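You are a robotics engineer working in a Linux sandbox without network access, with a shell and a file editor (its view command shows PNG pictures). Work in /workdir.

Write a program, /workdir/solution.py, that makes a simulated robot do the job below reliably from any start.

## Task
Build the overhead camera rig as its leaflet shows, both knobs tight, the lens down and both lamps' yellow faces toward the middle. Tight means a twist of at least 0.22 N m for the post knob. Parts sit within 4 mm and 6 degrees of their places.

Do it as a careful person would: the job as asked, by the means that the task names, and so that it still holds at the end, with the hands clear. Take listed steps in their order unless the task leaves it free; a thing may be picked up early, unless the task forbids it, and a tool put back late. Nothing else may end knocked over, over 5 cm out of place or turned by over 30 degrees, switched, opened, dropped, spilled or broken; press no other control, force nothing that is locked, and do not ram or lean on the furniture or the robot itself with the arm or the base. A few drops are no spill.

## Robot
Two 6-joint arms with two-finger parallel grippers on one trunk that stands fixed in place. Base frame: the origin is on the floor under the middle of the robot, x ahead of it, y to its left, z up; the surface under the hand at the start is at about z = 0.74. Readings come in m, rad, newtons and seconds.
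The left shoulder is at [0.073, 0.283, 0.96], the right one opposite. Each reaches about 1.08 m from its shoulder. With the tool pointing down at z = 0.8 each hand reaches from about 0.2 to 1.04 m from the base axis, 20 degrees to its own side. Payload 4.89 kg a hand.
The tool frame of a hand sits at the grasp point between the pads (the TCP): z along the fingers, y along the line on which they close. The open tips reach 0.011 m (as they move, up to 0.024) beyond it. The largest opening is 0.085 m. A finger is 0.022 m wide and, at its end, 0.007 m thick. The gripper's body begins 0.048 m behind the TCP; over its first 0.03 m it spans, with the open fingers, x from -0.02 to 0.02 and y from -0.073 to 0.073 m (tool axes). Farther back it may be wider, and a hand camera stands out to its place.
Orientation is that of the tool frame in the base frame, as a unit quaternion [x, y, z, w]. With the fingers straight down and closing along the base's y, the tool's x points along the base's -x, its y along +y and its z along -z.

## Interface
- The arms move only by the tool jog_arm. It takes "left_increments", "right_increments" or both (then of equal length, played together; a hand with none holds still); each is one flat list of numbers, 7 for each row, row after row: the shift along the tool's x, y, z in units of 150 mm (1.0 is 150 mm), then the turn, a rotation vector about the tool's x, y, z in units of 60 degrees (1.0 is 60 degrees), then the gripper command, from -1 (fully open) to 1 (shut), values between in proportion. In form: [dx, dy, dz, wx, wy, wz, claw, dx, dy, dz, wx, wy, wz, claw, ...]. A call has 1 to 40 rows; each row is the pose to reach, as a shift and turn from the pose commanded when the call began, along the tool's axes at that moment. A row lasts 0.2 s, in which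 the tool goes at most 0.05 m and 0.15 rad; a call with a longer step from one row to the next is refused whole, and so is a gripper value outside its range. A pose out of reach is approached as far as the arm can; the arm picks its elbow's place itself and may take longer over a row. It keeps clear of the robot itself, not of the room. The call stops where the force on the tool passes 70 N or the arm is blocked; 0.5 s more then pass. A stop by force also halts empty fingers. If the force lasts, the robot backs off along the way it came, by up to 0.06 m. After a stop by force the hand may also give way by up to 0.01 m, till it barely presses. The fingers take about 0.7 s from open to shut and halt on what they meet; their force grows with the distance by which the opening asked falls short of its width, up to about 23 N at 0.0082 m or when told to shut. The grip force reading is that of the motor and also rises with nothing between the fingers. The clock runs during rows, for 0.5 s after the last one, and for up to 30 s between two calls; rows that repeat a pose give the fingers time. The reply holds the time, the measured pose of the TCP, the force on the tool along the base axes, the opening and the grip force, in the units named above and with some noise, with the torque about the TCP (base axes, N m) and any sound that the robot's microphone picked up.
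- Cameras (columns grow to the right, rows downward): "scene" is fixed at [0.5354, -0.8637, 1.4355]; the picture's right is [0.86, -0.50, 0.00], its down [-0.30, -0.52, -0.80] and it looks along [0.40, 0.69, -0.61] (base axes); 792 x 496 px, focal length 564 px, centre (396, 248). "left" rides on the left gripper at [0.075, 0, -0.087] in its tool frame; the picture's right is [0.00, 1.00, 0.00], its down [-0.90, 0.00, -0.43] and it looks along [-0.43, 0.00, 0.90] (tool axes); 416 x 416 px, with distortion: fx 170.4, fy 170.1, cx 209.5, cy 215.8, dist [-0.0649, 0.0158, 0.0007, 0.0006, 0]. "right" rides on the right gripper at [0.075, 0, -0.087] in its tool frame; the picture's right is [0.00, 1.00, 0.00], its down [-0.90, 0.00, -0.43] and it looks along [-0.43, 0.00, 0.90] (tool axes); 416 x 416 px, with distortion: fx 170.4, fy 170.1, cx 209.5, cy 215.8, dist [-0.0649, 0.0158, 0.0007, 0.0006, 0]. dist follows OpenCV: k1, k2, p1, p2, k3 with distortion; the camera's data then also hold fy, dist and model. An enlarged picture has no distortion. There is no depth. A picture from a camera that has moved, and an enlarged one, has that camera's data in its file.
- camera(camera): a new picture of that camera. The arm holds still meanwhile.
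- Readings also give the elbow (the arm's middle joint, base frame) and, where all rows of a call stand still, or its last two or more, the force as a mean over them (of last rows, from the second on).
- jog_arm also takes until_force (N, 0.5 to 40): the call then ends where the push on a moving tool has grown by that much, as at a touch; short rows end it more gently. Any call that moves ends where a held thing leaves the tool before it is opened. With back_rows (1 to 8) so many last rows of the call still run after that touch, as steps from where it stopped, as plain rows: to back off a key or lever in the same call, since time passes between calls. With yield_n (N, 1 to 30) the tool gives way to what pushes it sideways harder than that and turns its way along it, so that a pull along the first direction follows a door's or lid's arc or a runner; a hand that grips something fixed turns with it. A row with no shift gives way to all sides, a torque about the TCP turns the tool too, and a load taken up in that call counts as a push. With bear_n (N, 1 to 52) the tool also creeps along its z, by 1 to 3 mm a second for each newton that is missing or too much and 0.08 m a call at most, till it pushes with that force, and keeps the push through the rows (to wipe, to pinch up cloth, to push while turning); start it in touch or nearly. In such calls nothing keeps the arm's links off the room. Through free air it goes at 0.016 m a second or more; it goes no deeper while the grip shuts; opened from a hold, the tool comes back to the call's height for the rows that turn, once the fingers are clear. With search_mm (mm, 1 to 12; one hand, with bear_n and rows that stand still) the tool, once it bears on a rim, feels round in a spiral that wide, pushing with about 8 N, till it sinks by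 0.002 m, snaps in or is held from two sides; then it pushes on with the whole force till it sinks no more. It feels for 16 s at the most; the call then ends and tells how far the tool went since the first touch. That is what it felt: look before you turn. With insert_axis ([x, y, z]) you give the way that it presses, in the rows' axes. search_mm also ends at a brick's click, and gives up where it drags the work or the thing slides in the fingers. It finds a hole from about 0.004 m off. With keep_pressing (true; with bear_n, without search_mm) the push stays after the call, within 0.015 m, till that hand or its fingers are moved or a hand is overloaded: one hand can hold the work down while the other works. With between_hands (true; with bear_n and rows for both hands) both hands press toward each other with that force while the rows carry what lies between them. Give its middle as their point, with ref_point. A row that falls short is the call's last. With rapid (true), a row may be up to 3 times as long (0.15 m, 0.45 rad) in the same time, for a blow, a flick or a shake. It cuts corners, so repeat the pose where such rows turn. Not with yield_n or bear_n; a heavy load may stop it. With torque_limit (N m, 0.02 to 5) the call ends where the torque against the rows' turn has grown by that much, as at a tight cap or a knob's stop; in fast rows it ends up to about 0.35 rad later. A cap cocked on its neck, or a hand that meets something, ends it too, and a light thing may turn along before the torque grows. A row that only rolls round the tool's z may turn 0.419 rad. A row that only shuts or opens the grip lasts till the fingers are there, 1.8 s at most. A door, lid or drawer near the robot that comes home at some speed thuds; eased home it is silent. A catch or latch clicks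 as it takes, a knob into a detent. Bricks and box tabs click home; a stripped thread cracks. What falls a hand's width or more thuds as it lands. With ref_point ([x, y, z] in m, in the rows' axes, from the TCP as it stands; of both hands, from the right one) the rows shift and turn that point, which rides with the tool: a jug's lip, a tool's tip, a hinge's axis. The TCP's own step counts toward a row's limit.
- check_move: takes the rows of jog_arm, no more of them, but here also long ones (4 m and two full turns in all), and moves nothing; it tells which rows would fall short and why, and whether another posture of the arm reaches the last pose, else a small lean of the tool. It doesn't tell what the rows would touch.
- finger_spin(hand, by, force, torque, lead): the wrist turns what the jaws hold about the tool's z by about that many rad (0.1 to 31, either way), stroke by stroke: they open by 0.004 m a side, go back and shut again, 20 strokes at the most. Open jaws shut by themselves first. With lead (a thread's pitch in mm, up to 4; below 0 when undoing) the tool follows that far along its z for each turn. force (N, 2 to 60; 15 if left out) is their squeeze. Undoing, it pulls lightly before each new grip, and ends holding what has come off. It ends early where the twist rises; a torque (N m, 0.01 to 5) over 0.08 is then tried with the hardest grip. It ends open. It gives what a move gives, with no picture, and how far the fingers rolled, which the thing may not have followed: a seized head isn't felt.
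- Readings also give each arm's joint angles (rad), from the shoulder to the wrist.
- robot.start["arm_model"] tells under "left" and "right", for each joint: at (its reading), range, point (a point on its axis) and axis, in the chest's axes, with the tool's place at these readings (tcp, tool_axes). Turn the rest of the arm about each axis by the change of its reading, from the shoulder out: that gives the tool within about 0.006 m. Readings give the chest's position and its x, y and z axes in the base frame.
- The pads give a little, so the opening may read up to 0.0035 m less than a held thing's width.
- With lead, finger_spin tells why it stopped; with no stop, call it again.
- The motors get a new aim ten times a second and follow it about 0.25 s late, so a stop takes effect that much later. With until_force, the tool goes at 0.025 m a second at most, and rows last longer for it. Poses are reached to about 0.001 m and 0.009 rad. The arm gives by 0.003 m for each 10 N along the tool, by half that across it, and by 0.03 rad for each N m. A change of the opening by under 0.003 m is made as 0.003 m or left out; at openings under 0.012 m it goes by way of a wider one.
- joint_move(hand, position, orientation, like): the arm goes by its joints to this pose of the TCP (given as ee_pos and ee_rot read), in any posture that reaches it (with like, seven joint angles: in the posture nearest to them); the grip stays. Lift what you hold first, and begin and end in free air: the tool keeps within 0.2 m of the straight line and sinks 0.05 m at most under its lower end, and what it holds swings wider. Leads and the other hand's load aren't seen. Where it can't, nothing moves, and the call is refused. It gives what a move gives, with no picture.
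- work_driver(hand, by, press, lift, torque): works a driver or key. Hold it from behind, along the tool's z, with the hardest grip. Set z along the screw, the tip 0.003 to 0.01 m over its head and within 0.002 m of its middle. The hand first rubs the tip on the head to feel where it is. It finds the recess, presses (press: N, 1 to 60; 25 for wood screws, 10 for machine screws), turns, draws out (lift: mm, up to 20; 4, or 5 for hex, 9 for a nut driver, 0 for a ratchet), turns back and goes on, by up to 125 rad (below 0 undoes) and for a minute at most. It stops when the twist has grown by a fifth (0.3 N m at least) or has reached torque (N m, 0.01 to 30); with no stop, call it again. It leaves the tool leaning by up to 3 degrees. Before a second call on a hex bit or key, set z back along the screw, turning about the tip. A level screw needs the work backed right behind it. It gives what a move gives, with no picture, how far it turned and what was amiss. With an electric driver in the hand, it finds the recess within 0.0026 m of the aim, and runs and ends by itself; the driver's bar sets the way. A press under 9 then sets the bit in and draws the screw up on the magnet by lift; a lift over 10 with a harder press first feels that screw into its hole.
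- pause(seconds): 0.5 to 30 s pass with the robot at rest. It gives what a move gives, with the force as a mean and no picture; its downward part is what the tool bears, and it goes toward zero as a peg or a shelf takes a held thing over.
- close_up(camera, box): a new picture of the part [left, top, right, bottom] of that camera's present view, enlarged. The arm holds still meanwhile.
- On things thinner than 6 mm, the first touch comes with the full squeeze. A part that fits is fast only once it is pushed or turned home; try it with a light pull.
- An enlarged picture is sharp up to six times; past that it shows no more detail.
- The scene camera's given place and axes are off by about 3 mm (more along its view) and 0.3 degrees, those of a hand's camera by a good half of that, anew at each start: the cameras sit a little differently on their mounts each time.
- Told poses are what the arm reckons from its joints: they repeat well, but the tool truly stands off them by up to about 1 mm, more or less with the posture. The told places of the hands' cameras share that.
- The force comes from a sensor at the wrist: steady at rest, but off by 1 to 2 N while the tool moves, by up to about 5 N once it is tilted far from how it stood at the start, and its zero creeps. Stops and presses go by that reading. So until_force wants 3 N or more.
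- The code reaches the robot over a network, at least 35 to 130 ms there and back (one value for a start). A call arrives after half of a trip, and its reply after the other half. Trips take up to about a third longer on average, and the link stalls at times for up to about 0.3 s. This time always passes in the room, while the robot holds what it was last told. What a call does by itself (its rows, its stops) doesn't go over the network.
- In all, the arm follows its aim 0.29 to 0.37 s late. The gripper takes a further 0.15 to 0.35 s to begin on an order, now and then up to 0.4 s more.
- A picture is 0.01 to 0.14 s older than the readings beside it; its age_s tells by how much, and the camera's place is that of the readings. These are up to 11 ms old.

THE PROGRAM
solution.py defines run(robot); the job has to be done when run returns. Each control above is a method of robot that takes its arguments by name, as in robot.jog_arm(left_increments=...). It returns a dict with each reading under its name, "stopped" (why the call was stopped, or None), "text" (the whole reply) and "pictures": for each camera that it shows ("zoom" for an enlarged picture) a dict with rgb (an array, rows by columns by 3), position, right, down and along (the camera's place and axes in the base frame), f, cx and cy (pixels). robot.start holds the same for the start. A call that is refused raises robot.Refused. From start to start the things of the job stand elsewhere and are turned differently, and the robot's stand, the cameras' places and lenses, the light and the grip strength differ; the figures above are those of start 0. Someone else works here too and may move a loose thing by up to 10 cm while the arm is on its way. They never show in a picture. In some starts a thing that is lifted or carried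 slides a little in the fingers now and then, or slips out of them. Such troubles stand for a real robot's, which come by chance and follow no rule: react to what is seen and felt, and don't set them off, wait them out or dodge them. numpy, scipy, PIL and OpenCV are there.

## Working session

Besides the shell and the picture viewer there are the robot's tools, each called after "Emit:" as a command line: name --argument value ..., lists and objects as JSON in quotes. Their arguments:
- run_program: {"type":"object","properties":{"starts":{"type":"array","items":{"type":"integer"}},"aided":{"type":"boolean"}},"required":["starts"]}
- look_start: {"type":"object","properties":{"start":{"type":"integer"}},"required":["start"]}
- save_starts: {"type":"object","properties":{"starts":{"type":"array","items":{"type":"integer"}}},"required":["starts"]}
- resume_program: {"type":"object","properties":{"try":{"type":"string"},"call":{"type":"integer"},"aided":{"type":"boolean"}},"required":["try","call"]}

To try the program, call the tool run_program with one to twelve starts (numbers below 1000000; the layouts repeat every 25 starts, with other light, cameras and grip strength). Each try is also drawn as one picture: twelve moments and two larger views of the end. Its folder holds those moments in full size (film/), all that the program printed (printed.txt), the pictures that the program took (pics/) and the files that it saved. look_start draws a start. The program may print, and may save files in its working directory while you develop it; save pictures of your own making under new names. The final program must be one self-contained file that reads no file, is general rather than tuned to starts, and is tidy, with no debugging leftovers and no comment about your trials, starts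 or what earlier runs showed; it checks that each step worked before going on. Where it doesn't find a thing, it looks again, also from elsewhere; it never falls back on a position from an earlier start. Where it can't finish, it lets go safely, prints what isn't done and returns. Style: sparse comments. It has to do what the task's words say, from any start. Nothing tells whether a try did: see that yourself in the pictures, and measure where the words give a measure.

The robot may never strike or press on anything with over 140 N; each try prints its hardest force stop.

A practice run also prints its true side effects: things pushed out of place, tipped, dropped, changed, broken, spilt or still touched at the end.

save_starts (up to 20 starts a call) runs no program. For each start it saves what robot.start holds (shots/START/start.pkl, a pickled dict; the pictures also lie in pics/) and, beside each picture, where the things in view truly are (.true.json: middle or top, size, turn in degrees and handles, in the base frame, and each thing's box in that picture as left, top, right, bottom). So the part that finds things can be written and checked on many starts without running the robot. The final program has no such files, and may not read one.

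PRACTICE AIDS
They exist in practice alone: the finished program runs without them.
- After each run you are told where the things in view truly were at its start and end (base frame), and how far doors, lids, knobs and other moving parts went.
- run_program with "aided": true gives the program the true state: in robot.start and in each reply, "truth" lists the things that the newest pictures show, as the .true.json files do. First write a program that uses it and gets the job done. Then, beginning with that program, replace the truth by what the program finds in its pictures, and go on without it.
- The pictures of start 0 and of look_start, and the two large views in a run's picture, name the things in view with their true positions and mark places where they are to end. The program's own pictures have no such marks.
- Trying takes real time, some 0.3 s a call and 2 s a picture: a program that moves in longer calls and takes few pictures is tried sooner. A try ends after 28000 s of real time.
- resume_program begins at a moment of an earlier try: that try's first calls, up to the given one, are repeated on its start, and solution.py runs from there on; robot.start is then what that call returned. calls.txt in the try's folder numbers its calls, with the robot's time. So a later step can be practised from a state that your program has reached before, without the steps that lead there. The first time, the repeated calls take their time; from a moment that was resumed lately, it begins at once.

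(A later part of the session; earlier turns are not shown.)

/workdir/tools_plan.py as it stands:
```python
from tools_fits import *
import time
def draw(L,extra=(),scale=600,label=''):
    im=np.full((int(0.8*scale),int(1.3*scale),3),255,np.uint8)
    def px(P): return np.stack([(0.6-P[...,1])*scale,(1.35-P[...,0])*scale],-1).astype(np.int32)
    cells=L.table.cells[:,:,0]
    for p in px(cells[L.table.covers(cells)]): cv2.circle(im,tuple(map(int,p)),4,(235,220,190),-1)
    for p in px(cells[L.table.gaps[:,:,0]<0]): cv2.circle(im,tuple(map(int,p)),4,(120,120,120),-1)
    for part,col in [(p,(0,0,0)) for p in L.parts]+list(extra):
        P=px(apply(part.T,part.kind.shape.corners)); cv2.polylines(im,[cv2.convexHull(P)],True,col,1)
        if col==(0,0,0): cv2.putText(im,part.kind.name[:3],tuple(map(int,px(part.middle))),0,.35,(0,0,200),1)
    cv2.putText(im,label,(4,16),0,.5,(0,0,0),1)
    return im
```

```bash
cd /workdir && sed -n 44,115p src/60_layout.py; cat src/50_arm.py
```

```text
    bar = seat("bar", base, 0, 20, 182)
    bar.studs = posts
    for post in posts:
        seat("knob", post, 0, 0, 180)
    seat("camera", seat("cradle", bar, 0, 0, 10), 0, 0, -14)
    seat("windscreen", seat("microphone", bar, 100, 0, 10), 0, 0, 40)
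    return seats


SOCKETS = np.array([[-150, 20, 28], [150, 20, 28]]) * MM
SIDES = (1, -1)


def shoulder_distance(points):
    return np.min([norm((points - shoulder(side))[..., :2]) for side in SIDES], axis=0)


def is_upright(tools):
    return tools[..., 2, 2] < -0.999


def gap_between(part, others):
    balls = part.kind.shape.balls
    return gap_to_parts(apply(part.T, balls[:, :3]), balls[:, 3], others)


def gap_to_lane(part, lane):
    balls = part.kind.shape.balls
    local = np.abs(apply(inverse(lane), apply(part.T, balls[:, :3]))[..., :2])
    gaps = (norm(np.maximum(local - [0.17, 0.07], 0)) - balls[:, 3]).min(1)
    return min(gaps[-1] - (6 * MM if part.kind.name == "bar" else 0), gaps.min() + 6 * MM)


def cheapest(costs, count):
    return [k for k in np.argsort(costs)[:count] if np.isfinite(costs[k])]


@dataclass
class Staging:
    cost: float = np.inf
    carries: list = ()
    place: np.ndarray = None


class Layout:
    """What stands where, and plans that follow from that."""

    def __init__(self):
        self.table = Table()
        self.parts = []
        self.seats = leaflet()
        self.traces = {}
        self.lane = []

    @property
    def base(self):
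        return self.seats[0].part

    @property
    def site(self):
        """Where the base is to stand: at the end of its lane while it has yet to slide along that."""
        return self.lane[-1] if len(self.lane) else self.base.T

    @property
    def rig(self):
        return [seat.part for seat in self.seats if seat.part]

    @property
    def loose(self):
        return [part for part in self.parts if part not in self.rig]

    @property


# ---------------------------------------------------------------- driving an arm

class Trouble(Exception):
    """Something did not go as planned; a new look and a new try may mend it."""


def between(A, B, shares):
    shares = np.asarray(shares, float)[:, None]
    out = np.repeat(A[None], len(shares), axis=0)
    out[:, :3, :3] = A[:3, :3] @ rot(shares * rotvec(A[:3, :3].T @ B[:3, :3]))
    out[:, :3, 3] += shares * (B[:3, 3] - A[:3, 3])
    return out


def line(A, B, step):
    turn = norm(rotvec(A[:3, :3].T @ B[:3, :3]))
    count = int(max(norm(B[:3, 3] - A[:3, 3]) / step, turn / min(0.13, step * 8))) + 1
    return list(between(A, B, np.arange(1, count + 1) / count))


class Link:
    """The robot's controls, with its newest readings."""

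    def __init__(self, robot):
        self.robot = robot
        self.readings = robot.start

    def call(self, control, **arguments):
        try:
            reply = getattr(self.robot, control)(**arguments)
        except self.robot.Refused as refusal:
            raise Trouble(f"{control} was refused: {refusal}") from None
        if "t" in reply:
            self.readings = reply
        return reply

    def play(self, paths, **options):
        """Takes each arm through its tool poses and tells why it stopped early, if it did."""
        origins = {arm: arm.T for arm in paths}
        for first in range(0, len(next(iter(paths.values()))), 40):
            rows = {}
            for arm, path in paths.items():
                part = np.array(path[first:first + 40])
                steps = untwist(inverse(origins[arm]) @ part) / np.repeat([0.15, np.pi / 3], 3)
                rows[arm.name + "_increments"] = np.c_[steps, np.full(len(part), arm.claw)].ravel().tolist()
                origins[arm] = part[-1]
            stopped = self.call("jog_arm", **rows, **options)["stopped"]
            if stopped and "blocked" in stopped:
                raise Trouble(stopped)
            if stopped:
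                return stopped
        return None


class Arm:
    def __init__(self, link, name):
        self.link, self.name = link, name
        self.side = 1 if name == "left" else -1
        self.bias = np.eye(4)
        self.lens = View(link.readings["pictures"][name], name)
        self.mount = self.told_mount = inverse(self.T) @ self.lens.told
        self.wood = None
        self.claw = -1.0
        self.shut = False
        self.load = None
        self.held = self.gripped = None
        self.grip_width = self.clearest = 0.0

    def reading(self, what):
        return np.array(self.link.readings[f"{self.name}_{what}"], float)

    @property
    def reckoned(self):
        return pose(Rotation.from_quat(self.reading("ee_rot")).as_matrix(), self.reading("ee_pos"))

    @property
    def T(self):
        return self.reckoned @ self.bias

    @property
    def joints(self):
        return solve_joints(self.side, self.T)[0]

    @property
    def width(self):
        return float(self.reading("grip_width"))

    @property
    def force(self):
        return self.reading("ft_force")

    @property
    def holds(self):
        return self.width > 0.4 * self.grip_width

    @property
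    def balls(self):
        """Balls in the tool's frame that cover the gripper and its load."""
        balls = hand_balls(round(self.width / MM))
        if self.load is None:
            return balls
        own = self.load.kind.shape.balls
        return np.vstack([balls, np.c_[apply(self.held, own[:, :3]), own[:, 3]]])

    def play(self, path, **options):
        return self.link.play({self: path}, **options)

    def glide(self, T, step=0.015, hold=2, **options):
        return self.play(line(self.T, T, step) + [T] * hold, **options)

    def jaws(self, width):
        self.claw, self.shut = float(np.clip(1 - 2 * width / OPEN, -1, 1)), False
        self.play([self.T])
        self.play([self.T] * 2)

    def grip(self, width=0.0):
        self.jaws(width)
        self.shut = True

    def pinches(self, shape, T):
        """Whether both pads would touch a shape at that pose."""
        half, end = self.width / 2 / MM, tip(self.width) / MM
        pads = [patch((-8, 0, 8), [k * half], end - np.arange(0, 36, 4)) for k in (-1, 1)]
        return all(shape.distance(apply(inverse(T) @ self.T, pad)).min() < 2.5 * MM for pad in pads)

    def settle(self, goal, point=(0, 0, 0)):
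        """Trims the pose, in the steps that the arm can make, so that a point of the tool's frame comes right."""
        for _ in range(4):
            error = inverse(self.T) @ goal
            turn = rotvec(error[:3, :3])
            turn[np.abs(turn) < 0.0048] = 0
            shift = apply(error, point) - rot(turn) @ point
            shift[np.abs(shift) < 0.65 * MM] = 0
            if not (turn.any() or shift.any()):
                return
            self.glide(self.T @ pose(rot(turn), shift), step=0.008)

    def picture(self, box):
        reply = self.link.call("close_up", camera=self.name, box=[int(v) for v in box])
        view = View(reply["pictures"]["zoom"], self.name)
        view.tool = view.told @ inverse(self.told_mount)
        self.bias = inverse(self.reckoned) @ view.tool
        view.T = view.tool @ self.mount
        view.blinds = [(hand_shape(round(self.width / MM)), view.tool)]
        view.wood = self.wood
        return view

    def sees(self, tool, points, bodies):
        """Which of the points the camera would show with the tool at that pose."""
        self.lens.T = tool @ self.mount
        hidden = self.lens.hidden(points, [(hand_shape(round(self.width / MM)), tool), *bodies])
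        return self.lens.inside(self.lens.project(points), 8) & ~hidden

    def look(self, points, margin=10):
        """An enlarged picture of those of the points that the camera sees."""
        self.lens.T = self.T @ self.mount
        uv = self.lens.project(points)
        uv = uv[self.lens.inside(uv) & ((points - self.lens.eye) @ self.lens.T[:3, 2] > 0.02)]
        if not len(uv):
            raise Trouble("the place is out of the camera's view")
        size = np.clip(np.ptp(uv, axis=0).max() + 2 * margin, 72, self.lens.size.min() - 4)
        corner = np.clip((uv.min(0) + uv.max(0) - size) / 2, 2, self.lens.size - 2 - size)
        return self.picture([*corner, *(corner + size)])

    def calibrate(self):
        """Finds where the camera truly sits, from how it sees the open pads."""
        pads = pad_edges(round(self.width / MM, 1))
        view = self.look(apply(self.T, pads.points), margin=16)
        view.T, view.blinds = view.told, []
        fit = fit_edges(pads, self.T, [view], self.T, [7 * MM] * 3 + [0] * 3, [4 * MM] * 3 + [0.001] * 3)
        if fit.score > 0.45:
            self.mount = inverse(fit.T) @ view.told
```

```bash
cd /workdir && cat src/70_hands.py
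```

```text
# ---------------------------------------------------------------- looking closely, taking and putting

VIEW_OFFSETS = np.array(list(itertools.product((BACK, 0.075), (0, 0.03, 0.07), (0, -0.04, 0.04), (0.028, 0.014, 0))))
SPIN, PITCH, TIGHT = 14.0, 1.25 * MM, 0.45
HOPS = np.vstack([np.zeros((1, 3)), circle(1.7, 0, n=6)[[0, 3, 1, 4, 2, 5]], circle(3.2, 0, n=10)]) * MM


class Lost(Trouble):
    def __init__(self, part):
        super().__init__(f"the {part.kind.name} is not where it was")
        self.part = part


def nearest_alike(kind, T, reference):
    copies = T @ kind.symmetries
    return copies[np.sum(copies[:, :3, :3] * reference[:3, :3], axis=(1, 2)).argmax()]


def apart(kind, A, B):
    """How far two poses of a part differ, in place and in angle."""
    A = nearest_alike(kind, A, B)
    angle = angle_between(A[:3, 2], B[:3, 2]) if kind.turns > 4 else norm(rotvec(A[:3, :3].T @ B[:3, :3]))
    return norm(apply(A, kind.middle) - apply(B, kind.middle)), angle


def sits_right(kind, T, home):
    shift = apply(T, kind.middle) - apply(home, kind.middle)
    return norm(shift[:2]) < 3 * MM and abs(shift[2]) < 4 * MM and apart(kind, T, home)[1] < 5 * DEG


def padded(points, margin):
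    return np.vstack([points + margin * d for d in (X, Y, Z, -X, -Y, -Z)])


def outline_of(part):
    corners = part.kind.shape.corners
    return apply(part.T, corners[::1 + len(corners) // 60])


class Hands:
    def __init__(self, robot):
        self.link = Link(robot)
        self.arms = {arm.side: arm for arm in (Arm(self.link, name) for name in HANDS)}
        self.layout = Layout()

    def space(self, arm):
        return Space(arm, self.layout.table, self.layout.besides(arm.load), self.arms[-arm.side])

    def go(self, arm, T):
        stopped = arm.play(Router(self.space(arm), arm.T, T).rows())
        if stopped and arm.load and "left the tool" in stopped:
            self.check_load(arm)
            stopped = arm.play(Router(self.space(arm), arm.T, T).rows())
        if stopped or norm(arm.T[:3, 3] - T[:3, 3]) > 0.01:
            raise Trouble(f"the {arm.name} arm did not arrive ({stopped})")

    def park(self, arm):
        T = pose(DOWN, (0.44, arm.side * 0.6, 1.06))
        if norm(arm.T[:3, 3] - T[:3, 3]) > 0.02:
            self.go(arm, T)

    def withdraw(self):
        for arm in self.arms.values():
            self.park(arm)

    def engage(self, side, opening):
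        """The arm of that side, with the other one out of its way."""
        self.park(self.arms[-side])
        self.arms[side].jaws(opening)
        return self.arms[side]

    def bodies_besides(self, *parts):
        holding = [(hand_shape(round(arm.width / MM)), arm.T) for arm in self.arms.values() if arm.load in parts]
        return [part.body for part in self.layout.parts if part not in parts] + holding

    def stereo(self, arm, tools, part, points, margin):
        """Two enlarged pictures of points on a part, from either side of a spot near one of the tool poses."""
        offsets = np.tile(VIEW_OFFSETS, (len(tools), 1))
        back, rise, along, aside = offsets.T[..., None]
        tools = np.repeat(tools, len(VIEW_OFFSETS), axis=0)
        tools = shifted(tools, Z * rise - tools[:, :3, 2] * back + tools[:, :3, 0] * along)
        pairs = np.stack([shifted(tools, side * tools[:, :3, 1] * aside) for side in SIDES], axis=1)
        costs = 5 * norm((tools @ arm.mount)[:, :3, 3] - points.mean(0)) - 30 * aside[:, 0] + 2 * np.abs(along[:, 0])
        costs[~self.space(arm).allows(pairs, 0.012).all(1)] = np.inf
        best, bodies = (np.inf, backed(np.stack([tools[0]] * 2), 0)), self.bodies_besides(part)
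        for k in np.argsort(costs):
            if costs[k] >= best[0]:
                break
            hidden = 1 - np.mean([arm.sees(T, points, bodies) for T in pairs[k]])
            best = min(best, (costs[k] + 1.5 * hidden + 9 * (hidden > 0.97), pairs[k]), key=lambda option: option[0])
        views = []
        for T in sorted(best[1], key=lambda T: norm(T[:3, 3] - arm.T[:3, 3])):
            self.go(arm, T)
            views.append(arm.look(padded(points, margin), margin=2))
        return views

    def measure_loose(self, arm, part, tool):
        """Measures a loose part anew from close by; tells whether it lay about as thought."""
        views = self.stereo(arm, [tool], part, outline_of(part), 12 * MM)
        level = abs(outline_of(part)[:, 2].min() - TABLE) < 5 * MM and not part.askew
        views = views if level else past_plate(views, self.layout.parts)
        found = fit_resting(part.kind, part.T, views, self.bodies_besides(part), 8 * MM, True, 3 * MM, 1e-4 if level else 0.1)
        seen = max(found, key=lambda other: other.score * (1 if apart(part.kind, other.T, part.T)[1] < 1 else 0.8))
        T = nearest_alike(part.kind, seen.T, part.T)
        note("  loose", part.kind.name, [round(other.score, 2) for other in found], step(flat(*part.middle), T, part.T))
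        if seen.score < 0.2:
            raise Lost(part)
        shift, turn = apart(part.kind, T, part.T)
        self.layout.move(part, T)
        return shift < 7 * MM and turn < 8 * DEG

    def measure_fixed(self, arm, part, tools, site, radius):
        """The pose of a part of the rig as this arm sees it round the site."""
        shape = part.kind.shape
        points = apply(part.T, shape.corners)
        points = points[norm(points - site) < radius]
        views = self.stereo(arm, tools, part, points[::1 + len(points) // 40], 8 * MM)
        tilt = MM / norm(shape.bounds[1] - part.kind.middle)
        frame = pose(None, site)
        turn = np.pi / 5 if part.kind.name == "knob" else 0.0
        fit = fit_edges(shape, part.T, views, frame, [4.5 * MM] * 3 + [0, 0, turn],
                        [3 * MM] * 3 + [tilt, tilt, 2 * tilt + turn], self.bodies_besides(part))
        note("  fixed", part.kind.name, round(fit.score, 2), fit.count, step(frame, fit.T, part.T), fit.sigma[:3] * 1000)
        return fit

    def check_load(self, arm):
        """Makes sure that the load is still held, and follows it if it has slid; tells whether it has."""
        part = arm.load
        kind, shape, (rock, spin) = part.kind, part.kind.shape, part.kind.play
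        part.T = arm.T @ arm.held
        if not arm.holds:
            raise Trouble(f"the {kind.name} has left the fingers")
        view = arm.look(padded(outline_of(part), 6 * MM), margin=2)
        tool = view.tool
        T, closing = tool @ arm.gripped, tool[:3, 1]
        across = unit(np.cross(closing, Z))
        frame = pose(np.stack([across, closing, np.cross(across, closing)], axis=1), apply(tool, Z * (tip(arm.width) - 8 * MM)))
        firm = refine_edges(shape, tool @ arm.held, [view], frame, [0.07 * MM] * 3 + [rock / 8, 0.001, spin / 8], prior=T)
        spans, loose = [6 * MM, 0, 6 * MM, 0, 6 * DEG, spin * (spin > 0.1)], [4 * MM, 0.5 * MM, 4 * MM, rock, 0.1, spin]
        sunk = fit_edges(shape, T, [view], frame, [0, *spans[1:]], [0.3 * MM, 0.3 * MM, MM, rock, 0.012, spin])
        fit = fit_edges(shape, T, [view], frame, spans, loose)
        if fit.score < 0.42:
            view = arm.look(padded(outline_of(Part(kind, T)), 0.035), margin=2)
            wide = fit_edges(shape, shifted(T, -Z * 0.01), [view], frame, [0.028, 0, 0.028, 0, 0.6, 0],
                             [0.03, 0.5 * MM, 0.03, rock, 0.5, spin])
            view = arm.look(padded(outline_of(Part(kind, wide.T)), 6 * MM), margin=2)
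            wide = refine_edges(shape, wide.T, [view], frame, loose)
            note("  wide", round(wide.score, 2), wide.count, arm.pinches(shape, wide.T), step(frame, wide.T, T))
            if arm.pinches(shape, wide.T) and wide.count > 0.4 * fit.count and wide.score > fit.score + 0.04:
                fit = wide
        best = max((firm, 1.0), (sunk, 0.84), (fit, 0.75), key=lambda option: option[0].score * option[1])[0]
        slid = best is not firm
        note("  load", "" if not slid else "SUNK" if best is sunk else "SLID", [round(f.score, 2) for f in (firm, sunk, fit)], step(frame, best.T, T), arm.width)
        if max(fit.score, firm.score) < min(0.35, 0.65 * arm.clearest):
            raise Trouble(f"the {kind.name} does not show in the fingers")
        part.T, arm.held, arm.clearest = best.T, inverse(tool) @ best.T, max(arm.clearest, best.score)
        if slid:
            arm.gripped = arm.held
        return slid

    def close_in(self, arm, part, goal):
        self.go(arm, backed(goal))
        view = arm.look(padded(outline_of(part), 8 * MM))
        last = refine_edges(part.kind.shape, part.T, [view], pose(None, goal[:3, 3]), [MM] * 3 + [0.005] * 3, self.bodies_besides(part))
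        note("  last", round(last.score, 2), last.count)
        if last.count > 30 and last.score < 0.2:
            raise Lost(part)
        start = backed(goal, 0.028)
        stopped = arm.glide(start, step=0.005, until_force=8)
        if not stopped:
            arm.settle(start)
            stopped = arm.glide(shifted(arm.T, goal[:3, 3] - arm.T[:3, 3]), step=0.004, until_force=6)
        if stopped:
            arm.glide(backed(goal))
            raise Trouble("the fingers met something")

    def seize(self, arm, part, grip, width):
        self.close_in(arm, part, part.T @ grip)
        arm.grip(max(0.0, width - part.kind.squash * MM))
        note("  grip", arm.name, arm.width, width, untwist(inverse(part.T @ grip) @ arm.T) * 1000)
        if not -0.2 * width - 3 * MM < arm.width - width < 3 * MM:
            raise Trouble(f"the fingers did not get the {part.kind.name}")
        arm.load, arm.grip_width, arm.clearest = part, arm.width, 0.42
        arm.held = arm.gripped = twist(untwist(inverse(arm.T) @ part.T @ grip) * [1, 0, 1, 0, 1, 0]) @ inverse(grip)

    def take(self, arm, part, carry):
        """Lifts a part; tells if instead it lay so differently that a new plan is needed."""
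        grip = inverse(part.T) @ carry.take
        if not self.measure_loose(arm, part, carry.take):
            return False
        self.seize(arm, part, grip, carry.width)
        arm.glide(shifted(arm.T, Z * LIFT), step=0.008)
        self.check_load(arm)
        return True

    def hand_over(self, giver, tool, carry):
        """Passes the load to the other hand, with the giver's tool at that pose."""
        part, taker = giver.load, self.arms[carry.side]
        grip = inverse(tool @ giver.gripped) @ carry.take
        self.go(giver, tool)
        self.check_load(giver)
        taker.jaws(carry.take_opening)
        fit = self.measure_fixed(taker, part, [carry.take], part.middle, 0.07)
        if fit.score < 0.2:
            raise Trouble(f"the other hand does not see the {part.kind.name}")
        part.T = nearest_alike(part.kind, fit.T, part.T)
        self.seize(taker, part, grip, carry.width)
        self.let_go(giver, giver.width + SLACKS[1])
        self.park(giver)
        self.check_load(taker)

    def way_to_put(self, arm, T, rise, support=None):
        """The cost, the part's pose and the opening for putting the load at a pose with the hold it has."""
        kind, parts = arm.load.kind, self.layout.besides(arm.load)
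        copies = T @ kind.symmetries
        supports = [part for part in parts if support and part.kind is support]
        costs, openings = tool_access(arm.side, copies @ inverse(arm.held), np.full(len(copies), arm.width), rise,
                                      self.layout.table, parts, supports, lenience=1.4 * MM)
        return costs.min(), copies[costs.argmin()], openings[costs.argmin()]

    def bring(self, arm, T, height, support=None):
        """Carries the load to that height over a pose, high at first in case it has slid."""
        for _ in range(5):
            cost, T, opening = self.way_to_put(arm, T, height, support)
            if not np.isfinite(cost):
                break
            tools = np.array([shifted(T, Z * (height + extra)) @ inverse(arm.held) for extra in (0.035, 0.02, 0.008, 0)])
            allowed = self.space(arm).allows(tools, 0.0)
            self.go(arm, tools[allowed.argmax() if allowed.any() else -1])
            if self.check_load(arm):
                continue
            stopped = arm.glide(tools[-1], step=0.005, until_force=6)
            if not self.check_load(arm) and not stopped:
                return T, opening
        raise Trouble(f"the {arm.load.kind.name} cannot be put as it is held")

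    def lower(self, arm, by, force):
        return arm.glide(shifted(arm.T, -Z * by), step=0.0013, hold=0, until_force=force)

    def let_go(self, arm, opening):
        arm.jaws(opening)
        arm.load = None
        arm.glide(backed(arm.T), step=0.01)

    def set_down(self, arm, place):
        part = arm.load
        over, opening = self.bring(arm, shifted(place, Z * SAG), 5 * MM)
        self.lower(arm, 16 * MM, 4)
        note("  set down", (arm.T @ arm.held)[2, 3] - place[2, 3], arm.force)
        tool = arm.T
        self.let_go(arm, opening)
        part.T, part.askew = shifted(over, -Z * SAG), False
        self.measure_loose(arm, part, tool)

    def set_aside(self, arm):
        """Lays the load on a free place, whichever way the hold allows."""
        part = arm.load
        arm.glide(shifted(arm.T, Z * (part.kind.depth * MM + HOVER)), step=0.004, until_force=12)
        self.check_load(arm)
        for rest in part.kind.rests:
            for _, place in itertools.islice(self.layout.free_places(part, part.T, self.layout.besides(part), rest), 40):
                if self.way_to_put(arm, shifted(place, Z * SAG), LIFT)[0] < 1.5:
                    return self.set_down(arm, place)
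        raise Trouble(f"there is no place for the {part.kind.name}")

    def drop_off(self, arm):
        """Lowers a load of unknown pose over a free place till it touches, and lets go."""
        part = arm.load
        for _, place in itertools.islice(self.layout.free_places(part, part.T, self.layout.besides(part), part.kind.rests[0]), 40):
            T = pose(arm.T[:3, :3], apply(place, part.kind.middle) * [1, 1, 0] + Z * (TABLE + 0.15))
            if self.space(arm).allows(np.array([T, shifted(T, -Z * 0.06)]), 0.01).all():
                self.go(arm, T)
                break
        for _ in range(4):
            if arm.glide(shifted(arm.T, -Z * 0.06), step=0.002, hold=0, until_force=5):
                break
        self.layout.forget(part)
        self.let_go(arm, min(OPEN, arm.width + SLACKS[0]))

    def hook(self, arm, touch, choice):
        """Hangs a corner of the tilted hood over the lamp's top and swings the rest of it down from there."""
        corners = rectangle(25, 13, 0) * MM
        corner = corners[np.argsort(norm(apply(touch, corners) - shoulder(arm.side)))[choice % 4]]
        out = np.sign(corner)

        def tool(tilt, aside, height):
            swing = pose(rot(np.cross(Z, out * [6.5, 12, 0]) * DEG * tilt), corner + (out * aside + Z * height) * MM)
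            return touch @ swing @ pose(None, -corner) @ inverse(arm.held)
        stops = [shifted(arm.T, Z * 5 * MM), tool(1, 3.3, 5), tool(1, 3.3, -3.3), tool(1, -3, -3.3), tool(0, -3, -4), tool(0, 0, -8)]
        arm.glide(stops[0], step=0.005)
        if arm.play([T for A, B in zip(stops, stops[1:]) for T in [*line(A, B, 0.003), B, B]], until_force=10):
            arm.glide(shifted(arm.T, Z * 0.012), step=0.005)
            arm.glide(stops[0], step=0.005)

    def insert(self, arm, home):
        """Lowers the load into its seat; where it meets the rim, it feels for the hole and tries round about."""
        kind = arm.load.kind
        depth, seated = kind.depth * MM, kind.proud * MM + 2.2 * MM

        def height():
            return (arm.T @ arm.held)[2, 3] - home[2, 3]

        ahead = arm.T[:3, 0] - arm.T[:3, 2] * np.sign(arm.T[2, 0])
        for tried, hop in enumerate(apply(flat(0, 0, 0, np.arctan2(ahead[1], ahead[0])), HOPS)):
            entry = shifted(home, hop + Z * (depth + 5 * MM)) @ inverse(arm.held)
            arm.glide(entry, step=0.005)
            arm.settle(entry, arm.held[:3, 3])
            off = step(home, arm.T @ arm.held, home)
            stopped = self.lower(arm, depth + 11 * MM, 4 if kind.gentle else 7)
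            note("  probe", hop[:2] * 1000, off, "->", round(height() * 1000, 1), bool(stopped))
            if kind.name == "hood" and abs(height() - depth) < 4 * MM:
                self.hook(arm, shifted(home, hop / 2 + Z * (height() + 0.5 * MM)), tried)
                note("  hook", round(height() * 1000, 1))
            begun = seated < height() < depth - 4 * MM
            if kind.feel and (begun or (seated < height() < depth + 3 * MM and not hop.any())):
                arm.play([arm.T] * 2, bear_n=20, search_mm=4, insert_axis=(-arm.T[2, :3]).tolist())
                note("  search", step(home, arm.T @ arm.held, home))
                stopped = None
            elif begun:
                stopped = self.lower(arm, height() + 9 * MM, 7 if kind.gentle else 20)
                note("  push", round(height() * 1000, 1), bool(stopped))
            if not stopped or not arm.holds:
                self.check_load(arm)
            if height() < -4 * MM:
                raise Trouble(f"the {kind.name} did not meet its seat")
            if height() < seated:
                return
            arm.glide(shifted(arm.T, Z * (depth + 5 * MM - height())), step=0.005)
            self.check_load(arm)
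        raise Trouble(f"the {kind.name} does not go into its seat")

    def tighten(self, arm, home, proud):
        """Spins the knob down its stud, with the hand set right over it again after each few turns."""
        top = arm.T[2, 3] - home[2, 3] - proud
        arm.load = None
        for spins in range(1, 8):
            reply = self.link.call("finger_spin", hand=arm.name, by=SPIN, force=15, torque=TIGHT, lead=PITCH / MM)
            arm.claw = 1 - 2 * arm.width / OPEN
            note("  spin", (arm.T[:3, 3] - home[:3, 3]) * 1000, reply["fingers rolled"], reply["stopped"])
            if reply["stopped"]:
                return "torque" in reply["stopped"]
            left = max(0.0, proud - spins * SPIN / (2 * np.pi) * PITCH)
            arm.glide(flat(*(home[:3, 3] + Z * (top + left)), yaw_of(arm.T @ pose(DOWN))) @ pose(DOWN), step=0.004)
        return False
```

```bash
cd /workdir && cat src/80_job.py; cat exp/virtual.py
```

```text
# ---------------------------------------------------------------- the job

SURVEY_SPOTS = {1: ((0.56, 0.42), (0.79, 0.42), (0.77, 0.12), (0.56, 0.12)),
                -1: ((0.56, -0.48), (0.79, -0.48), (0.77, -0.18), (0.56, -0.18))}
SURVEY_CHANGES = ((0, 0, 0), (-0.03, 0.05, 20), (0.0, -0.05, -20))
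TILES = ((4, 10, 212, 218), (204, 10, 412, 218), (4, 130, 212, 338), (204, 130, 412, 338))
TRIES = 6


class Job(Hands):
    def __init__(self, robot):
        super().__init__(robot)
        self.surveys = 0

    def pictures_of_table(self, side):
        arm, views = self.engage(side, OPEN), []
        dx, dy, turn = SURVEY_CHANGES[self.surveys % len(SURVEY_CHANGES)]
        R = rot(turn * DEG * Z) @ rot(-15 * DEG * Y) @ DOWN
        for x, y in SURVEY_SPOTS[side]:
            self.go(arm, pose(R, np.array([x + dx, y + dy, 1.15]) - R @ arm.mount[:3, 3]))
            if arm.mount is arm.told_mount:
                arm.calibrate()
            views += [arm.picture(box) for box in TILES]
        if arm.wood is None:
            arm.wood = wood_tone(views)
        for view in views:
            view.wood = arm.wood
        return views

    def pictures_round(self, spot):
        spot = np.r_[spot[:2], TABLE + 0.02]
        arm, views = self.engage(min(SIDES, key=lambda side: norm(spot - shoulder(side))), OPEN), []
        for lean in ((0, -40), (30, -15), (0, 15), (-30, -15)):
            R = rot(np.r_[lean, 0] * DEG) @ DOWN
            tools = np.array([pose(R, spot - R @ (arm.mount[:3, 3] + Z * away)) for away in (0.26, 0.32, 0.38)])
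            for T in tools[self.space(arm).allows(tools, 0.025)][:1]:
                self.go(arm, T)
                views.append(arm.look(padded(spot[None], 0.1)))
        return views

    def review(self, views):
        """Follows the base if it has shifted, and forgets the loose parts that have gone from their places."""
        layout = self.layout
        if len(layout.rig) == 1:
            layout.seats[0].part = None
        for part in layout.loose + layout.rig[:1]:
            best = past_plate(views_of(part.kind, part.T, views), layout.besides(part))
            seen = fit_resting(part.kind, part.T, best, self.bodies_besides(part), flips=False)[0]
            if part is layout.base:
                note("base seen", round(seen.score, 2), step(part.T, seen.T, part.T))
                if seen.score > 0.3 and apart(part.kind, seen.T, part.T)[0] > 2.5 * MM:
                    layout.move(part, seen.T)
            elif seen.score < 0.3 and not part.askew:
                note("gone", part.kind.name, round(seen.score, 2))
                layout.forget(part)

    def look_at_seats(self, views):
        """Finds missing parts that stand on their seats."""
        layout = self.layout
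        for seat in layout.seats[1:]:
            if seat.kind in layout.missing and not seat.part and seat.on.part:
                home = seat.on.part.T @ seat.T
                fit = fit_edges(seat.kind.shape, home, views_of(seat.kind, home, views), home, [5 * MM] * 3 + [0] * 3,
                                [3 * MM, 3 * MM, 6 * MM, 0.03, 0.03, 0.1], self.bodies_besides())
                fill = colour_match(seat.kind, fit.T, views_of(seat.kind, home, views), self.bodies_besides())[0]
                note("at seat", seat.kind.name, round(fit.score, 2), fit.count, round(fill, 2))
                if fit.score > 0.45 and fill > 0.8:
                    layout.parts.append(Part(seat.kind, fit.T, askew=not sits_right(seat.kind, fit.T, home)))
                    seat.part = None if layout.parts[-1].askew else layout.parts[-1]

    def survey(self):
        layout = self.layout
        views = [view for side in SIDES for view in self.pictures_of_table(side)]
        self.surveys += 1
        again = self.surveys > 1
        if not again:
            layout.table.map_outline(views)
        self.review(views)
        if layout.missing:
            found = detect(views, layout.table, layout.missing, layout.parts, again)
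            if again:
                note("rough", [(part.kind.name, round(part.score, 2), part.middle * 1000, part.T[2, :3]) for part in found])
                sure = [part.kind for part in found if part.score > 0.4]
                spots = [spot for kind, spot in layout.traces.items() if layout.missing.count(kind) > sure.count(kind)]
                for spot in spots + [part.middle for part in found]:
                    views += self.pictures_round(spot)
                found = detect(views, layout.table, layout.missing, layout.parts, again)
            layout.parts += found
            note("found", [(part.kind.name, round(part.score, 2), part.middle * 1000, part.T[2, :3]) for part in found] if again else len(found))
            self.look_at_seats(views)
        layout.table.map_clutter(views, layout.parts)
        if not bases_among(layout.parts):
            raise Trouble("the base is not found")
        layout.seats[0].part = bases_among(layout.parts)[0]

    def stage(self, part, staging):
        """Sets a part down at another place on the table, or else a neighbour that is in the way."""
        if not staging.carries:
            part, staging = self.layout.clearing(part)
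            note("CLEAR", part.kind.name)
        if not staging.carries:
            raise Trouble(f"the {part.kind.name} cannot be taken as it lies")
        first, last = staging.carries[0], staging.carries[-1]
        arm = self.engage(first.side, first.take_opening)
        if not self.take(arm, part, first):
            return False
        if last is not first:
            note("PASS", part.kind.name)
            self.hand_over(arm, first.put, last)
        self.set_down(self.arms[last.side], staging.place)
        return True

    def drag(self, goal, hands):
        layout = self.layout
        for slack in np.linspace(1, 2.5, 6):
            shift, turn = apart(layout.base.kind, layout.base.T, goal)
            if shift < 5 * MM * slack and turn < 1.5 * DEG * slack:
                return
            way, holds = layout.drag(goal, hands)
            grips = {self.arms[side]: inverse(way[0]) @ tools[0] for side, (tools, _) in holds.items()}
            self.withdraw()
            for arm, grip in grips.items():
                arm.jaws(holds[arm.side][1].min())
                tool = layout.base.T @ grip
                fit = self.measure_fixed(arm, layout.base, [tool], tool[:3, 3], 0.1)
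                if fit.score < 0.25:
                    raise Lost(layout.base)
                self.close_in(arm, layout.base, fit.T @ grip)
                arm.grip()
                if abs(arm.width - 30.8 * MM) > 3 * MM:
                    raise Trouble("the fingers did not get the socket")
            start = layout.base.T
            count = int(max(norm(apply(way[-1], SOCKETS) - apply(start, SOCKETS))) / 0.006) + 1
            poses = between(start, way[-1], np.minimum(np.arange(1, count + 3) / count, 1))
            stopped = self.link.play({arm: list(poses @ inverse(start) @ arm.T) for arm in grips})
            note("  dragged", stopped, [arm.force for arm in grips])
            layout.move(layout.base, way[-1])
            for arm in grips:
                arm.jaws(holds[arm.side][1].min())
            views = []
            for arm in grips:
                arm.glide(backed(arm.T), step=0.01)
                views.append(arm.look(padded(outline_of(layout.base), 0.01)))
            seen = fit_resting(layout.base.kind, layout.base.T, views, self.bodies_besides(layout.base), 8 * MM, False)[0]
            note("  base", round(seen.score, 2), seen.T[:3, 3] * 1000, yaw_of(seen.T) / DEG)
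            layout.move(layout.base, seen.T)
        raise Trouble("the base does not come to its place")

    def place_base(self):
        layout, awkward = self.layout, []
        for _ in range(12):
            pulled, layout.lane, blockers = layout.base_way(awkward)
            if not blockers:
                break
            part = blockers[0]
            staging = layout.staging(part, layout.seat_for(part))
            note("BLOCKER", part.kind.name, staging.cost)
            if staging.carries or part in awkward:
                self.stage(part, staging)
            else:
                awkward.append(part)
        else:
            raise Trouble("the base's way does not come clear")
        self.drag(pulled, 1)
        self.drag(layout.site, 2)
        layout.lane = []
        layout.order_twins()

    def lift_leaners(self):
        """Lays down the parts that lie on others before their turn, and looks for what they may have hidden."""
        layout = self.layout
        due = next((seat.kind for seat in layout.seats if not seat.done), None) if len(layout.rig) > 1 else None
        for part in layout.loose:
            if part.askew and part.kind is not due:
                staging = layout.staging(part, layout.seat_for(part))
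                note("LEANER", part.kind.name, staging.cost)
                if staging.carries:
                    self.stage(part, staging)
                    if layout.missing:
                        self.survey()

    def fetch_far_parts(self):
        """Brings forward what the rig would shut in."""
        layout = self.layout
        for part in layout.loose:
            seat = layout.seat_for(part)
            for _ in range(3):
                if not layout.shut_in(part, seat):
                    break
                moved, staging = part, layout.staging(part, seat)
                if not staging.carries:
                    moved, staging = layout.clearing(part)
                note("FETCH", moved.kind.name + "?" * (not staging.carries), staging.cost)
                if not staging.carries or (self.stage(moved, staging) and moved is part):
                    break

    def find_seat(self, arm, seat, tool):
        """Where a part has to end, as the arm that brings it sees the place."""
        home = seat.on.part.T @ seat.T
        mouth = home[:3, 3] + Z * seat.kind.depth * MM
        anchors = [(stud.part, apply(stud.part.T, Z * 192 * MM), 0.03) for stud in seat.studs]
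        anchors = anchors or [(seat.on.part, mouth, 0.09 if seat.kind.name == "dish" else max(0.04, norm(seat.kind.shape.bounds[1, :2]) + 0.012))]
        found = []
        for part, site, radius in anchors:
            tools = [shifted(tool, (site - mouth) * share) for share in ((0, 0.4, 0.8, 1.2) if seat.studs else (0,))]
            fit = self.measure_fixed(arm, part, tools, site, radius)
            if fit.score < 0.25:
                raise Trouble(f"the {part.kind.name} is not where it was")
            found.append(apply(fit.T @ inverse(part.T), site))
        along = found[1] - found[0] if seat.studs else (fit.T @ seat.T)[:3, 0]
        return flat(*(np.mean(found, axis=0) - Z * seat.kind.depth * MM), np.arctan2(along[1], along[0]))

    def mount(self, seat, part, carry):
        kind = part.kind
        arm = self.engage(carry.side, carry.take_opening)
        home = self.find_seat(arm, seat, carry.put)
        if not self.take(arm, part, carry):
            return
        turned, opening = self.bring(arm, home, kind.depth * MM + 6 * MM, seat.on.kind)
        self.insert(arm, turned)
        tool = arm.T
        seat.tight = kind.name == "knob" and self.tighten(arm, turned, kind.proud * MM)
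        self.let_go(arm, opening)
        part.T, part.askew = home, False
        fit = self.measure_fixed(arm, part, [tool], part.middle, 0.2)
        note("  VERIFY", kind.name, round(fit.score, 2), (apply(fit.T, kind.middle) - part.middle) * 1000, round(apart(kind, fit.T, home)[1] / DEG, 1))
        if fit.score < 0.22:
            raise Lost(part)
        part.T, part.askew = fit.T, not sits_right(kind, fit.T, home)
        if part.askew:
            raise Trouble(f"the {kind.name} does not sit right")
        seat.part = part

    def retighten(self, seat):
        """Turns a knob that is on its stud already."""
        layout, knob = self.layout, seat.part
        puts = layout.puts(seat, [part for part in layout.rig if part is not knob], layout.loose)
        side = min(SIDES, key=lambda side: puts[side].costs.min())
        best = puts[side].costs.argmin()
        arm, tool = self.engage(side, puts[side].openings[best]), puts[side].tools[best]
        knob.T = self.measure_fixed(arm, knob, [tool], knob.middle, 0.2).T
        self.close_in(arm, knob, shifted(tool, knob.T[:3, 3] - seat.nominal(layout.base.T)[:3, 3]))
        seat.tight = self.tighten(arm, knob.T, 0.0)
        self.let_go(arm, puts[side].openings[best])

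    def assemble(self):
        layout = self.layout
        for kind in KINDS.values():
            if kind.name in ("dish", "post") and any(part.kind is kind for part in layout.loose):
                self.fetch_far_parts()
            for _ in range(8):
                undone = [seat for seat in layout.seats if seat.kind is kind and not seat.done]
                if not undone:
                    break
                if undone[0].part:
                    self.retighten(undone[0])
                    continue
                if not any(part.kind is kind for part in layout.loose):
                    raise Trouble(f"the {kind.name} is not found")
                seat, part, carry = layout.pairing(kind)[0]
                staging = layout.staging(part, seat) if carry.cost > 2 else Staging()
                if np.isfinite(carry.cost) and carry.cost < staging.cost + 1:
                    note("MOUNT", kind.name, round(carry.cost, 2), carry.side, "lean", [round(angle_between(T[:3, 2], -Z) / DEG) for T in (carry.take, carry.put)], "t", self.link.readings["t"])
                    self.mount(seat, part, carry)
                else:
                    note("STAGE", kind.name, staging.cost)
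                    self.stage(part, staging)
            else:
                raise Trouble(f"the {kind.name} does not get to its seat")

    def free_hands(self):
        for arm in sorted(self.arms.values(), key=lambda arm: arm.load is not None):
            if arm.load and arm.holds:
                try:
                    self.park(self.arms[-arm.side])
                    self.set_aside(arm)
                except Trouble as trouble:
                    note("aside failed", trouble)
                    if arm.load and arm.holds:
                        self.drop_off(arm)
            if arm.load:
                self.layout.forget(arm.load)
                arm.load = None
            if arm.shut:
                arm.jaws(min(OPEN, arm.width + SLACKS[1]))
                arm.glide(backed(arm.T), step=0.005, until_force=10)

    def work(self):
        self.free_hands()
        self.survey()
        if self.layout.missing:
            self.survey()
        self.lift_leaners()
        if len(self.layout.rig) < 2:
            self.place_base()
        self.assemble()


def run(robot):
    job, failures = Job(robot), []
    while failures.count(len(job.layout.rig)) < TRIES:
        try:
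            job.work()
            break
        except Exception as trouble:
            print("Trouble:", trouble)
            if not isinstance(trouble, Trouble): note(traceback.format_exc()[-900:])
            failures.append(len(job.layout.rig))
            if isinstance(trouble, Lost) and trouble.part not in job.layout.rig[1:]:
                job.layout.forget(trouble.part)
    for last in (job.free_hands, job.withdraw):
        try:
            last()
        except Trouble as trouble:
            print("Trouble:", trouble)
    undone = [seat.kind.name for seat in job.layout.seats if not seat.done]
    print("Not done: " + ", ".join(undone) if undone else "The rig is built.")
"""offline kinematic rehearsal of the whole job: virtual.py first last [drop chance] [v]   (seeds < 25: known layouts)"""
import sys,time,os; sys.path.insert(0,'/workdir'); os.environ['OMP_NUM_THREADS']=os.environ['OPENBLAS_NUM_THREADS']='1'
import dev_common as C
from tools_plan import *
import traceback
KNOWN=pickle.load(open('/workdir/scenes/known.pkl','rb'))
START=pickle.load(open('/workdir/shots/0/start.pkl','rb'))
def gap(part,others): b=part.kind.shape.balls; return gap_to_parts(apply(part.T,b[:,:3]),b[:,3],others)
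def fits(L,part,others,room):
    P=apply(part.T,part.kind.shape.corners)
    return gap(part,others)>room and L.table.covers(P,5*MM).all() and L.table.clutter(P).min()>room
def make(seed):
    rng=np.random.default_rng(seed)
    if seed<25: L=load_layout(KNOWN[seed]); return L.table,L.parts,rng
    while True:
        L=load_layout(KNOWN[rng.choice(list(KNOWN))]); dx=L.table.front-0.59; parts=[]; U=rng.uniform
        for name in 'base bar post post cradle camera dish lamp lamp hood hood knob knob microphone windscreen'.split():
            kind=KINDS[name]; along=rng.random()<0.08
            for _ in range(300):
                if name=='base': x,y,a=(U(.95,1.02),U(-.15,-.05),U(170,190)) if along else (U(.83,.9),U(-.16,-.03),U(-98,-82))
                elif name=='bar': x,y,a=U(.68,.76),U(-.26,-.03),U(-100,-80)+180*rng.integers(2)
                elif name=='post': x,y,a=U(.72,.92),U(.15,.38),U(-35,35)
                elif name in('lamp','hood'): x,y,a=U(.64,.98),U(-.1,.42),U(0,360)
                else: x,y,a=U(.63,1.08 if name!='camera' or seed>=5000 else .92),U(-.57,-.1),U(0,360)
                p=Part(kind,flat(x+dx*U(.5,1),y,TABLE,a*DEG)@kind.resting(kind.rests[0]))
                if fits(L,p,parts,0.017): parts.append(p); break
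            else: break
        if len(parts)==15: return L.table,parts,rng
class Robot:
    class Refused(Exception): pass
    def __init__(self):
        self.start=dict(START); self.now={k:v for k,v in START.items()}; self.job=None; self.lowest=1; self.now['t']=0
    def jog_arm(self,**kw):
        now=self.now=dict(self.now,stopped=None)
        for arm in self.job.arms.values():
            rows=kw.get(arm.name+'_increments')
            if rows is None: continue
            rows=np.reshape(rows,(-1,7)); Ts=arm.reckoned@twist(rows[:,:6]*np.repeat([0.15,np.pi/3],3)); T=Ts[-1]
            q,spare=solve_joints(arm.side,Ts)
            if spare.min()<-0.011: self.job.flags.add(f'reach{spare.min()*1000:.0f}')
            now[arm.name+'_ee_pos']=T[:3,3]; now[arm.name+'_ee_rot']=Rotation.from_matrix(T[:3,:3]).as_quat()
            now[arm.name+'_grip_width']=max((1-rows[-1,6])/2*OPEN,self.job.between[arm.side])
            now['t']+=0.2*len(rows)+0.5
        return now
class Virtual(Job):
    def setup(self,seed,drops,verbose):
        self.layout.table,self.truth,self.rng=make(seed); self.flags=set(); self.between={1:0,-1:0}; self.drops=drops; self.trail=[]; self.verbose=verbose
        for arm in self.arms.values():
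            arm.picture=lambda box:None
    def survey(self):
        L=self.layout; self.withdraw()
        if len(L.rig)==1: L.seats[0].part=None
        for p in self.truth:
            if p not in L.parts:
                if hasattr(p,'fate'): p.T=p.fate; del p.fate
                L.parts.append(p)
        L.seats[0].part=bases_among(L.parts)[0]
    def measure_loose(self,arm,part,tool):
        self.stereo(arm,[tool],part,outline_of(part),12*MM); return True
    def measure_fixed(self,arm,part,tools,site,radius):
        points=apply(part.T,part.kind.shape.corners); points=points[norm(points-site)<radius]
        self.stereo(arm,tools,part,points[::1+len(points)//40],8*MM); return Fit(part.T,1)
    def check_load(self,arm):
        part=arm.load; part.T=arm.T@arm.held
        if not arm.holds: raise Trouble(f'the {part.kind.name} has left the fingers')
        return False
    def bring(self,arm,T,height,support=None):
        part=arm.load
        if self.rng.random()<self.drops and part.kind.name!='dish':
            self.trail.append('D:'+part.kind.name[:3])
            for k in range(500):
                rests=[r for r in part.kind.rests if round(norm(r)/DEG) not in (78,72)]
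                rest=rests[self.rng.integers(len(rests))]
                part.fate=flat(*(part.middle[:2]+self.rng.normal(0,.05,2)),TABLE,self.rng.uniform(0,7))@part.kind.resting(rest)
                if fits(self.layout,Part(part.kind,part.fate),self.layout.besides(part),0.001): break
            self.trail[-1]+=str(part.kind.rest_of(part.fate))
            self.between[arm.side]=0; self.link.readings[arm.name+'_grip_width']=0
            self.check_load(arm)
        return Job.bring(self,arm,T,height,support)
    def close_in(self,arm,part,goal):
        self.go(arm,backed(goal)); arm.look(padded(outline_of(part),8*MM)); arm.glide(goal)
        self.between[arm.side]=30.8*MM if part.kind.name=='base' else self.next_width
    def seize(self,arm,part,grip,width):
        self.next_width=width; return Job.seize(self,arm,part,grip,width)
    def lower(self,arm,by,force): arm.glide(shifted(arm.T,-Z*5*MM))
    def let_go(self,arm,opening): self.between[arm.side]=0; Job.let_go(self,arm,opening)
    def insert(self,arm,home): arm.glide(home@inverse(arm.held))
    def tighten(self,arm,home,proud): arm.load=None; return True
    def drag(self,goal,hands): Job.drag(self,goal,hands); self.between={1:0,-1:0}
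C.fit_resting=lambda kind,T,*a,**k:[Part(kind,T,1)]
def rehearse(seed,drops=0.0,verbose=False):
    robot=Robot(); t=time.time(); printed=[]
    def factory(r):
        job=robot.job=Virtual(r); job.setup(seed,drops,verbose); return job
    def note(*a):
        if verbose and not str(a[0]).startswith('  '): print(*a)
        if a[0] in('BLOCKER','FETCH','STAGE','CLEAR','PASS','LEANER'): robot.job.trail.append(a[0][0]+':'+a[1][:3]+'?'*(a[1][-1]=='?'))
        if a[0]=='MOUNT' and a[2]>2: robot.job.trail.append(f'M:{a[1][:3]}{a[2]}')
        if 'File "' in str(a[0]) and not robot.job.flags: print(str(a[0])[-420:]); robot.job.flags.add('BUG')
    def say(*a):
        if verbose: print(*a)
        printed.append(' '.join(map(str,a))); robot.job.trail.append('['+printed[-1].replace('Trouble: ','').replace('the ','')[:44]+']')
    C.note,C.print,C.traceback=note,say,traceback; real=C.Job; C.Job=factory
    try: C.run(robot)
    finally: C.Job=real
    ok=printed[-1].startswith('The rig')
    trail=[k+(f'x{n}' if n>1 else '') for k,n in ((k,len(list(g))) for k,g in itertools.groupby(robot.job.trail[:-1]))]
    for n in (2,3,4):
        k=0
        while k+2*n<=len(trail):
            if trail[k:k+n]==trail[k+n:k+2*n]: del trail[k:k+n]
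            else: k+=1
    print(seed,'ok' if ok else 'FAIL',f'{time.time()-t:.0f}s',' '.join(t for t in trail if 'has left' not in t)[:330],*robot.job.flags,flush=True)
    return robot.job
if __name__=='__main__':
    seeds=list(KNOWN) if sys.argv[1]=='known' else [int(s) for s in sys.argv[1].split(',') if s] if ',' in sys.argv[1] else range(*map(int,sys.argv[1].split(':')))
    for seed in seeds:
        job=rehearse(seed,float(sys.argv[2]) if len(sys.argv)>2 else 0,len(sys.argv)>3)
        if len(sys.argv)>3:
            L=Layout(); L.table,L.parts,_=make(seed); grid([draw(L,scale=450),draw(job.layout,scale=450)],2,'/tmp/o.png')
```

```bash
cd /workdir && cat virt.sh; cat exp/vshow.py; (python3 exp/virtual.py 304, 0.25 v 2>&1 | cut -c1-260 | head -50)
```

```text
#!/bin/bash
# virt.sh A B drops : two seed lists in parallel
cd /workdir; (python3 exp/virtual.py $1 $3 > /tmp/v1.txt 2>&1 & python3 exp/virtual.py $2 $3 > /tmp/v2.txt 2>&1; wait); cat /tmp/v1.txt /tmp/v2.txt | grep -E "${4:-.}" | cut -c1-260 | head -${5:-50}; cat /tmp/v1.txt /tmp/v2.txt | awk '$2=="ok"{a++} $2=="FAIL"{b++} END{print a+0" ok",b+0" failed"}'
import sys; sys.path.insert(0,'/workdir/exp')
import virtual as V
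from tools_plan import *
ims=[]
for seed in map(int,sys.argv[1].split(',')):
    job=V.rehearse(seed,float(sys.argv[2]))
    L=Layout(); L.table,L.parts,_=V.make(seed); ims+=[draw(L,scale=330,label=str(seed)),draw(job.layout,scale=330)]
    pickle.dump(dict(parts=[(p.kind.name,p.T,p.score,p.askew) for p in job.layout.parts],table=dict(job.layout.table.__dict__,cells=None),
        seats=[(s.kind.name,s.nominal(np.eye(4)),job.layout.parts.index(s.part) if s.part in job.layout.parts else None) for s in job.layout.seats]),open(f'/tmp/end{seed}.pkl','wb'))
grid(ims,4,'/tmp/o.png')
FETCH lamp 0.6197623437510318
Trouble: the lamp has left the fingers
FETCH knob 1.3625981740545399
FETCH lamp 3.6580254594271056
PASS lamp
Trouble: the lamp has left the fingers
MOUNT dish 0.19 -1 lean [19, 19] t 179.10000000000005
MOUNT lamp 1.03 -1 lean [30, 60] t 216.00000000000003
Trouble: the lamp has left the fingers
STAGE lamp 2.219810137606043
PASS lamp
MOUNT lamp 0.22 -1 lean [0, 0] t 316.49999999999966
MOUNT lamp 0.04 1 lean [0, 0] t 364.5999999999995
Trouble: the lamp has left the fingers
STAGE lamp 2.151352568519966
PASS lamp
NOWAY 1 [[ 0.7  -0.15  0.91]
 [ 0.44  0.6   1.06]] [[-0.56  0.99  1.53  1.31 -0.03  2.41]
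 [ 0.77 -0.2   1.97  0.    0.    0.77]] [[  7.    57.02  64.25 -24.16]
 [ 60.   240.82 751.7  222.32]]
Trouble: there is no free way
NOWAY 1 [[ 0.7  -0.15  0.91]
 [ 0.44  0.6   1.06]] [[-0.56  0.99  1.53  1.31 -0.03  2.41]
 [ 0.77 -0.2   1.97  0.    0.    0.77]] [[  7.    57.02  64.25 -24.16]
 [ 60.   240.82 751.7  222.32]]
aside failed there is no free way
NOWAY -1 [[ 0.75 -0.3   0.67]
 [ 0.44 -0.6   1.06]] [[-0.3   1.27  0.99 -1.03  0.86 -0.43]
 [-0.77 -0.2   1.97  0.    0.   -0.77]] [[ -25.39 -120.3   867.57 -195.3 ]
 [  60.    336.14  540.15  229.8 ]]
Trouble: there is no free way
NOWAY -1 [[ 0.75 -0.3   0.67]
 [ 0.44 -0.6   1.06]] [[-0.3   1.27  0.99 -1.03  0.86 -0.43]
 [-0.77 -0.2   1.97  0.    0.   -0.77]] [[ -25.39 -120.3   867.57 -195.3 ]
 [  60.    336.14  540.15  229.8 ]]
Trouble: there is no free way
NOWAY -1 [[ 0.75 -0.3   0.67]
 [ 0.44 -0.6   1.06]] [[-0.3   1.27  0.99 -1.03  0.86 -0.43]
 [-0.77 -0.2   1.97  0.    0.   -0.77]] [[ -25.39 -120.3   867.57 -195.3 ]
 [  60.    336.14  540.15  229.8 ]]
Trouble: there is no free way
NOWAY -1 [[ 0.75 -0.3   0.67]
 [ 0.44 -0.6   1.06]] [[-0.3   1.27  0.99 -1.03  0.86 -0.43]
 [-0.77 -0.2   1.97  0.    0.   -0.77]] [[ -25.39 -120.3   867.57 -195.3 ]
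 [  60.    336.14  540.15  229.8 ]]
Trouble: there is no free way
NOWAY -1 [[ 0.75 -0.3   0.67]
 [ 0.44 -0.6   1.06]] [[-0.3   1.27  0.99 -1.03  0.86 -0.43]
 [-0.77 -0.2   1.97  0.    0.   -0.77]] [[ -25.39 -120.3   867.57 -195.3 ]
 [  60.    336.14  540.15  229.8 ]]
```

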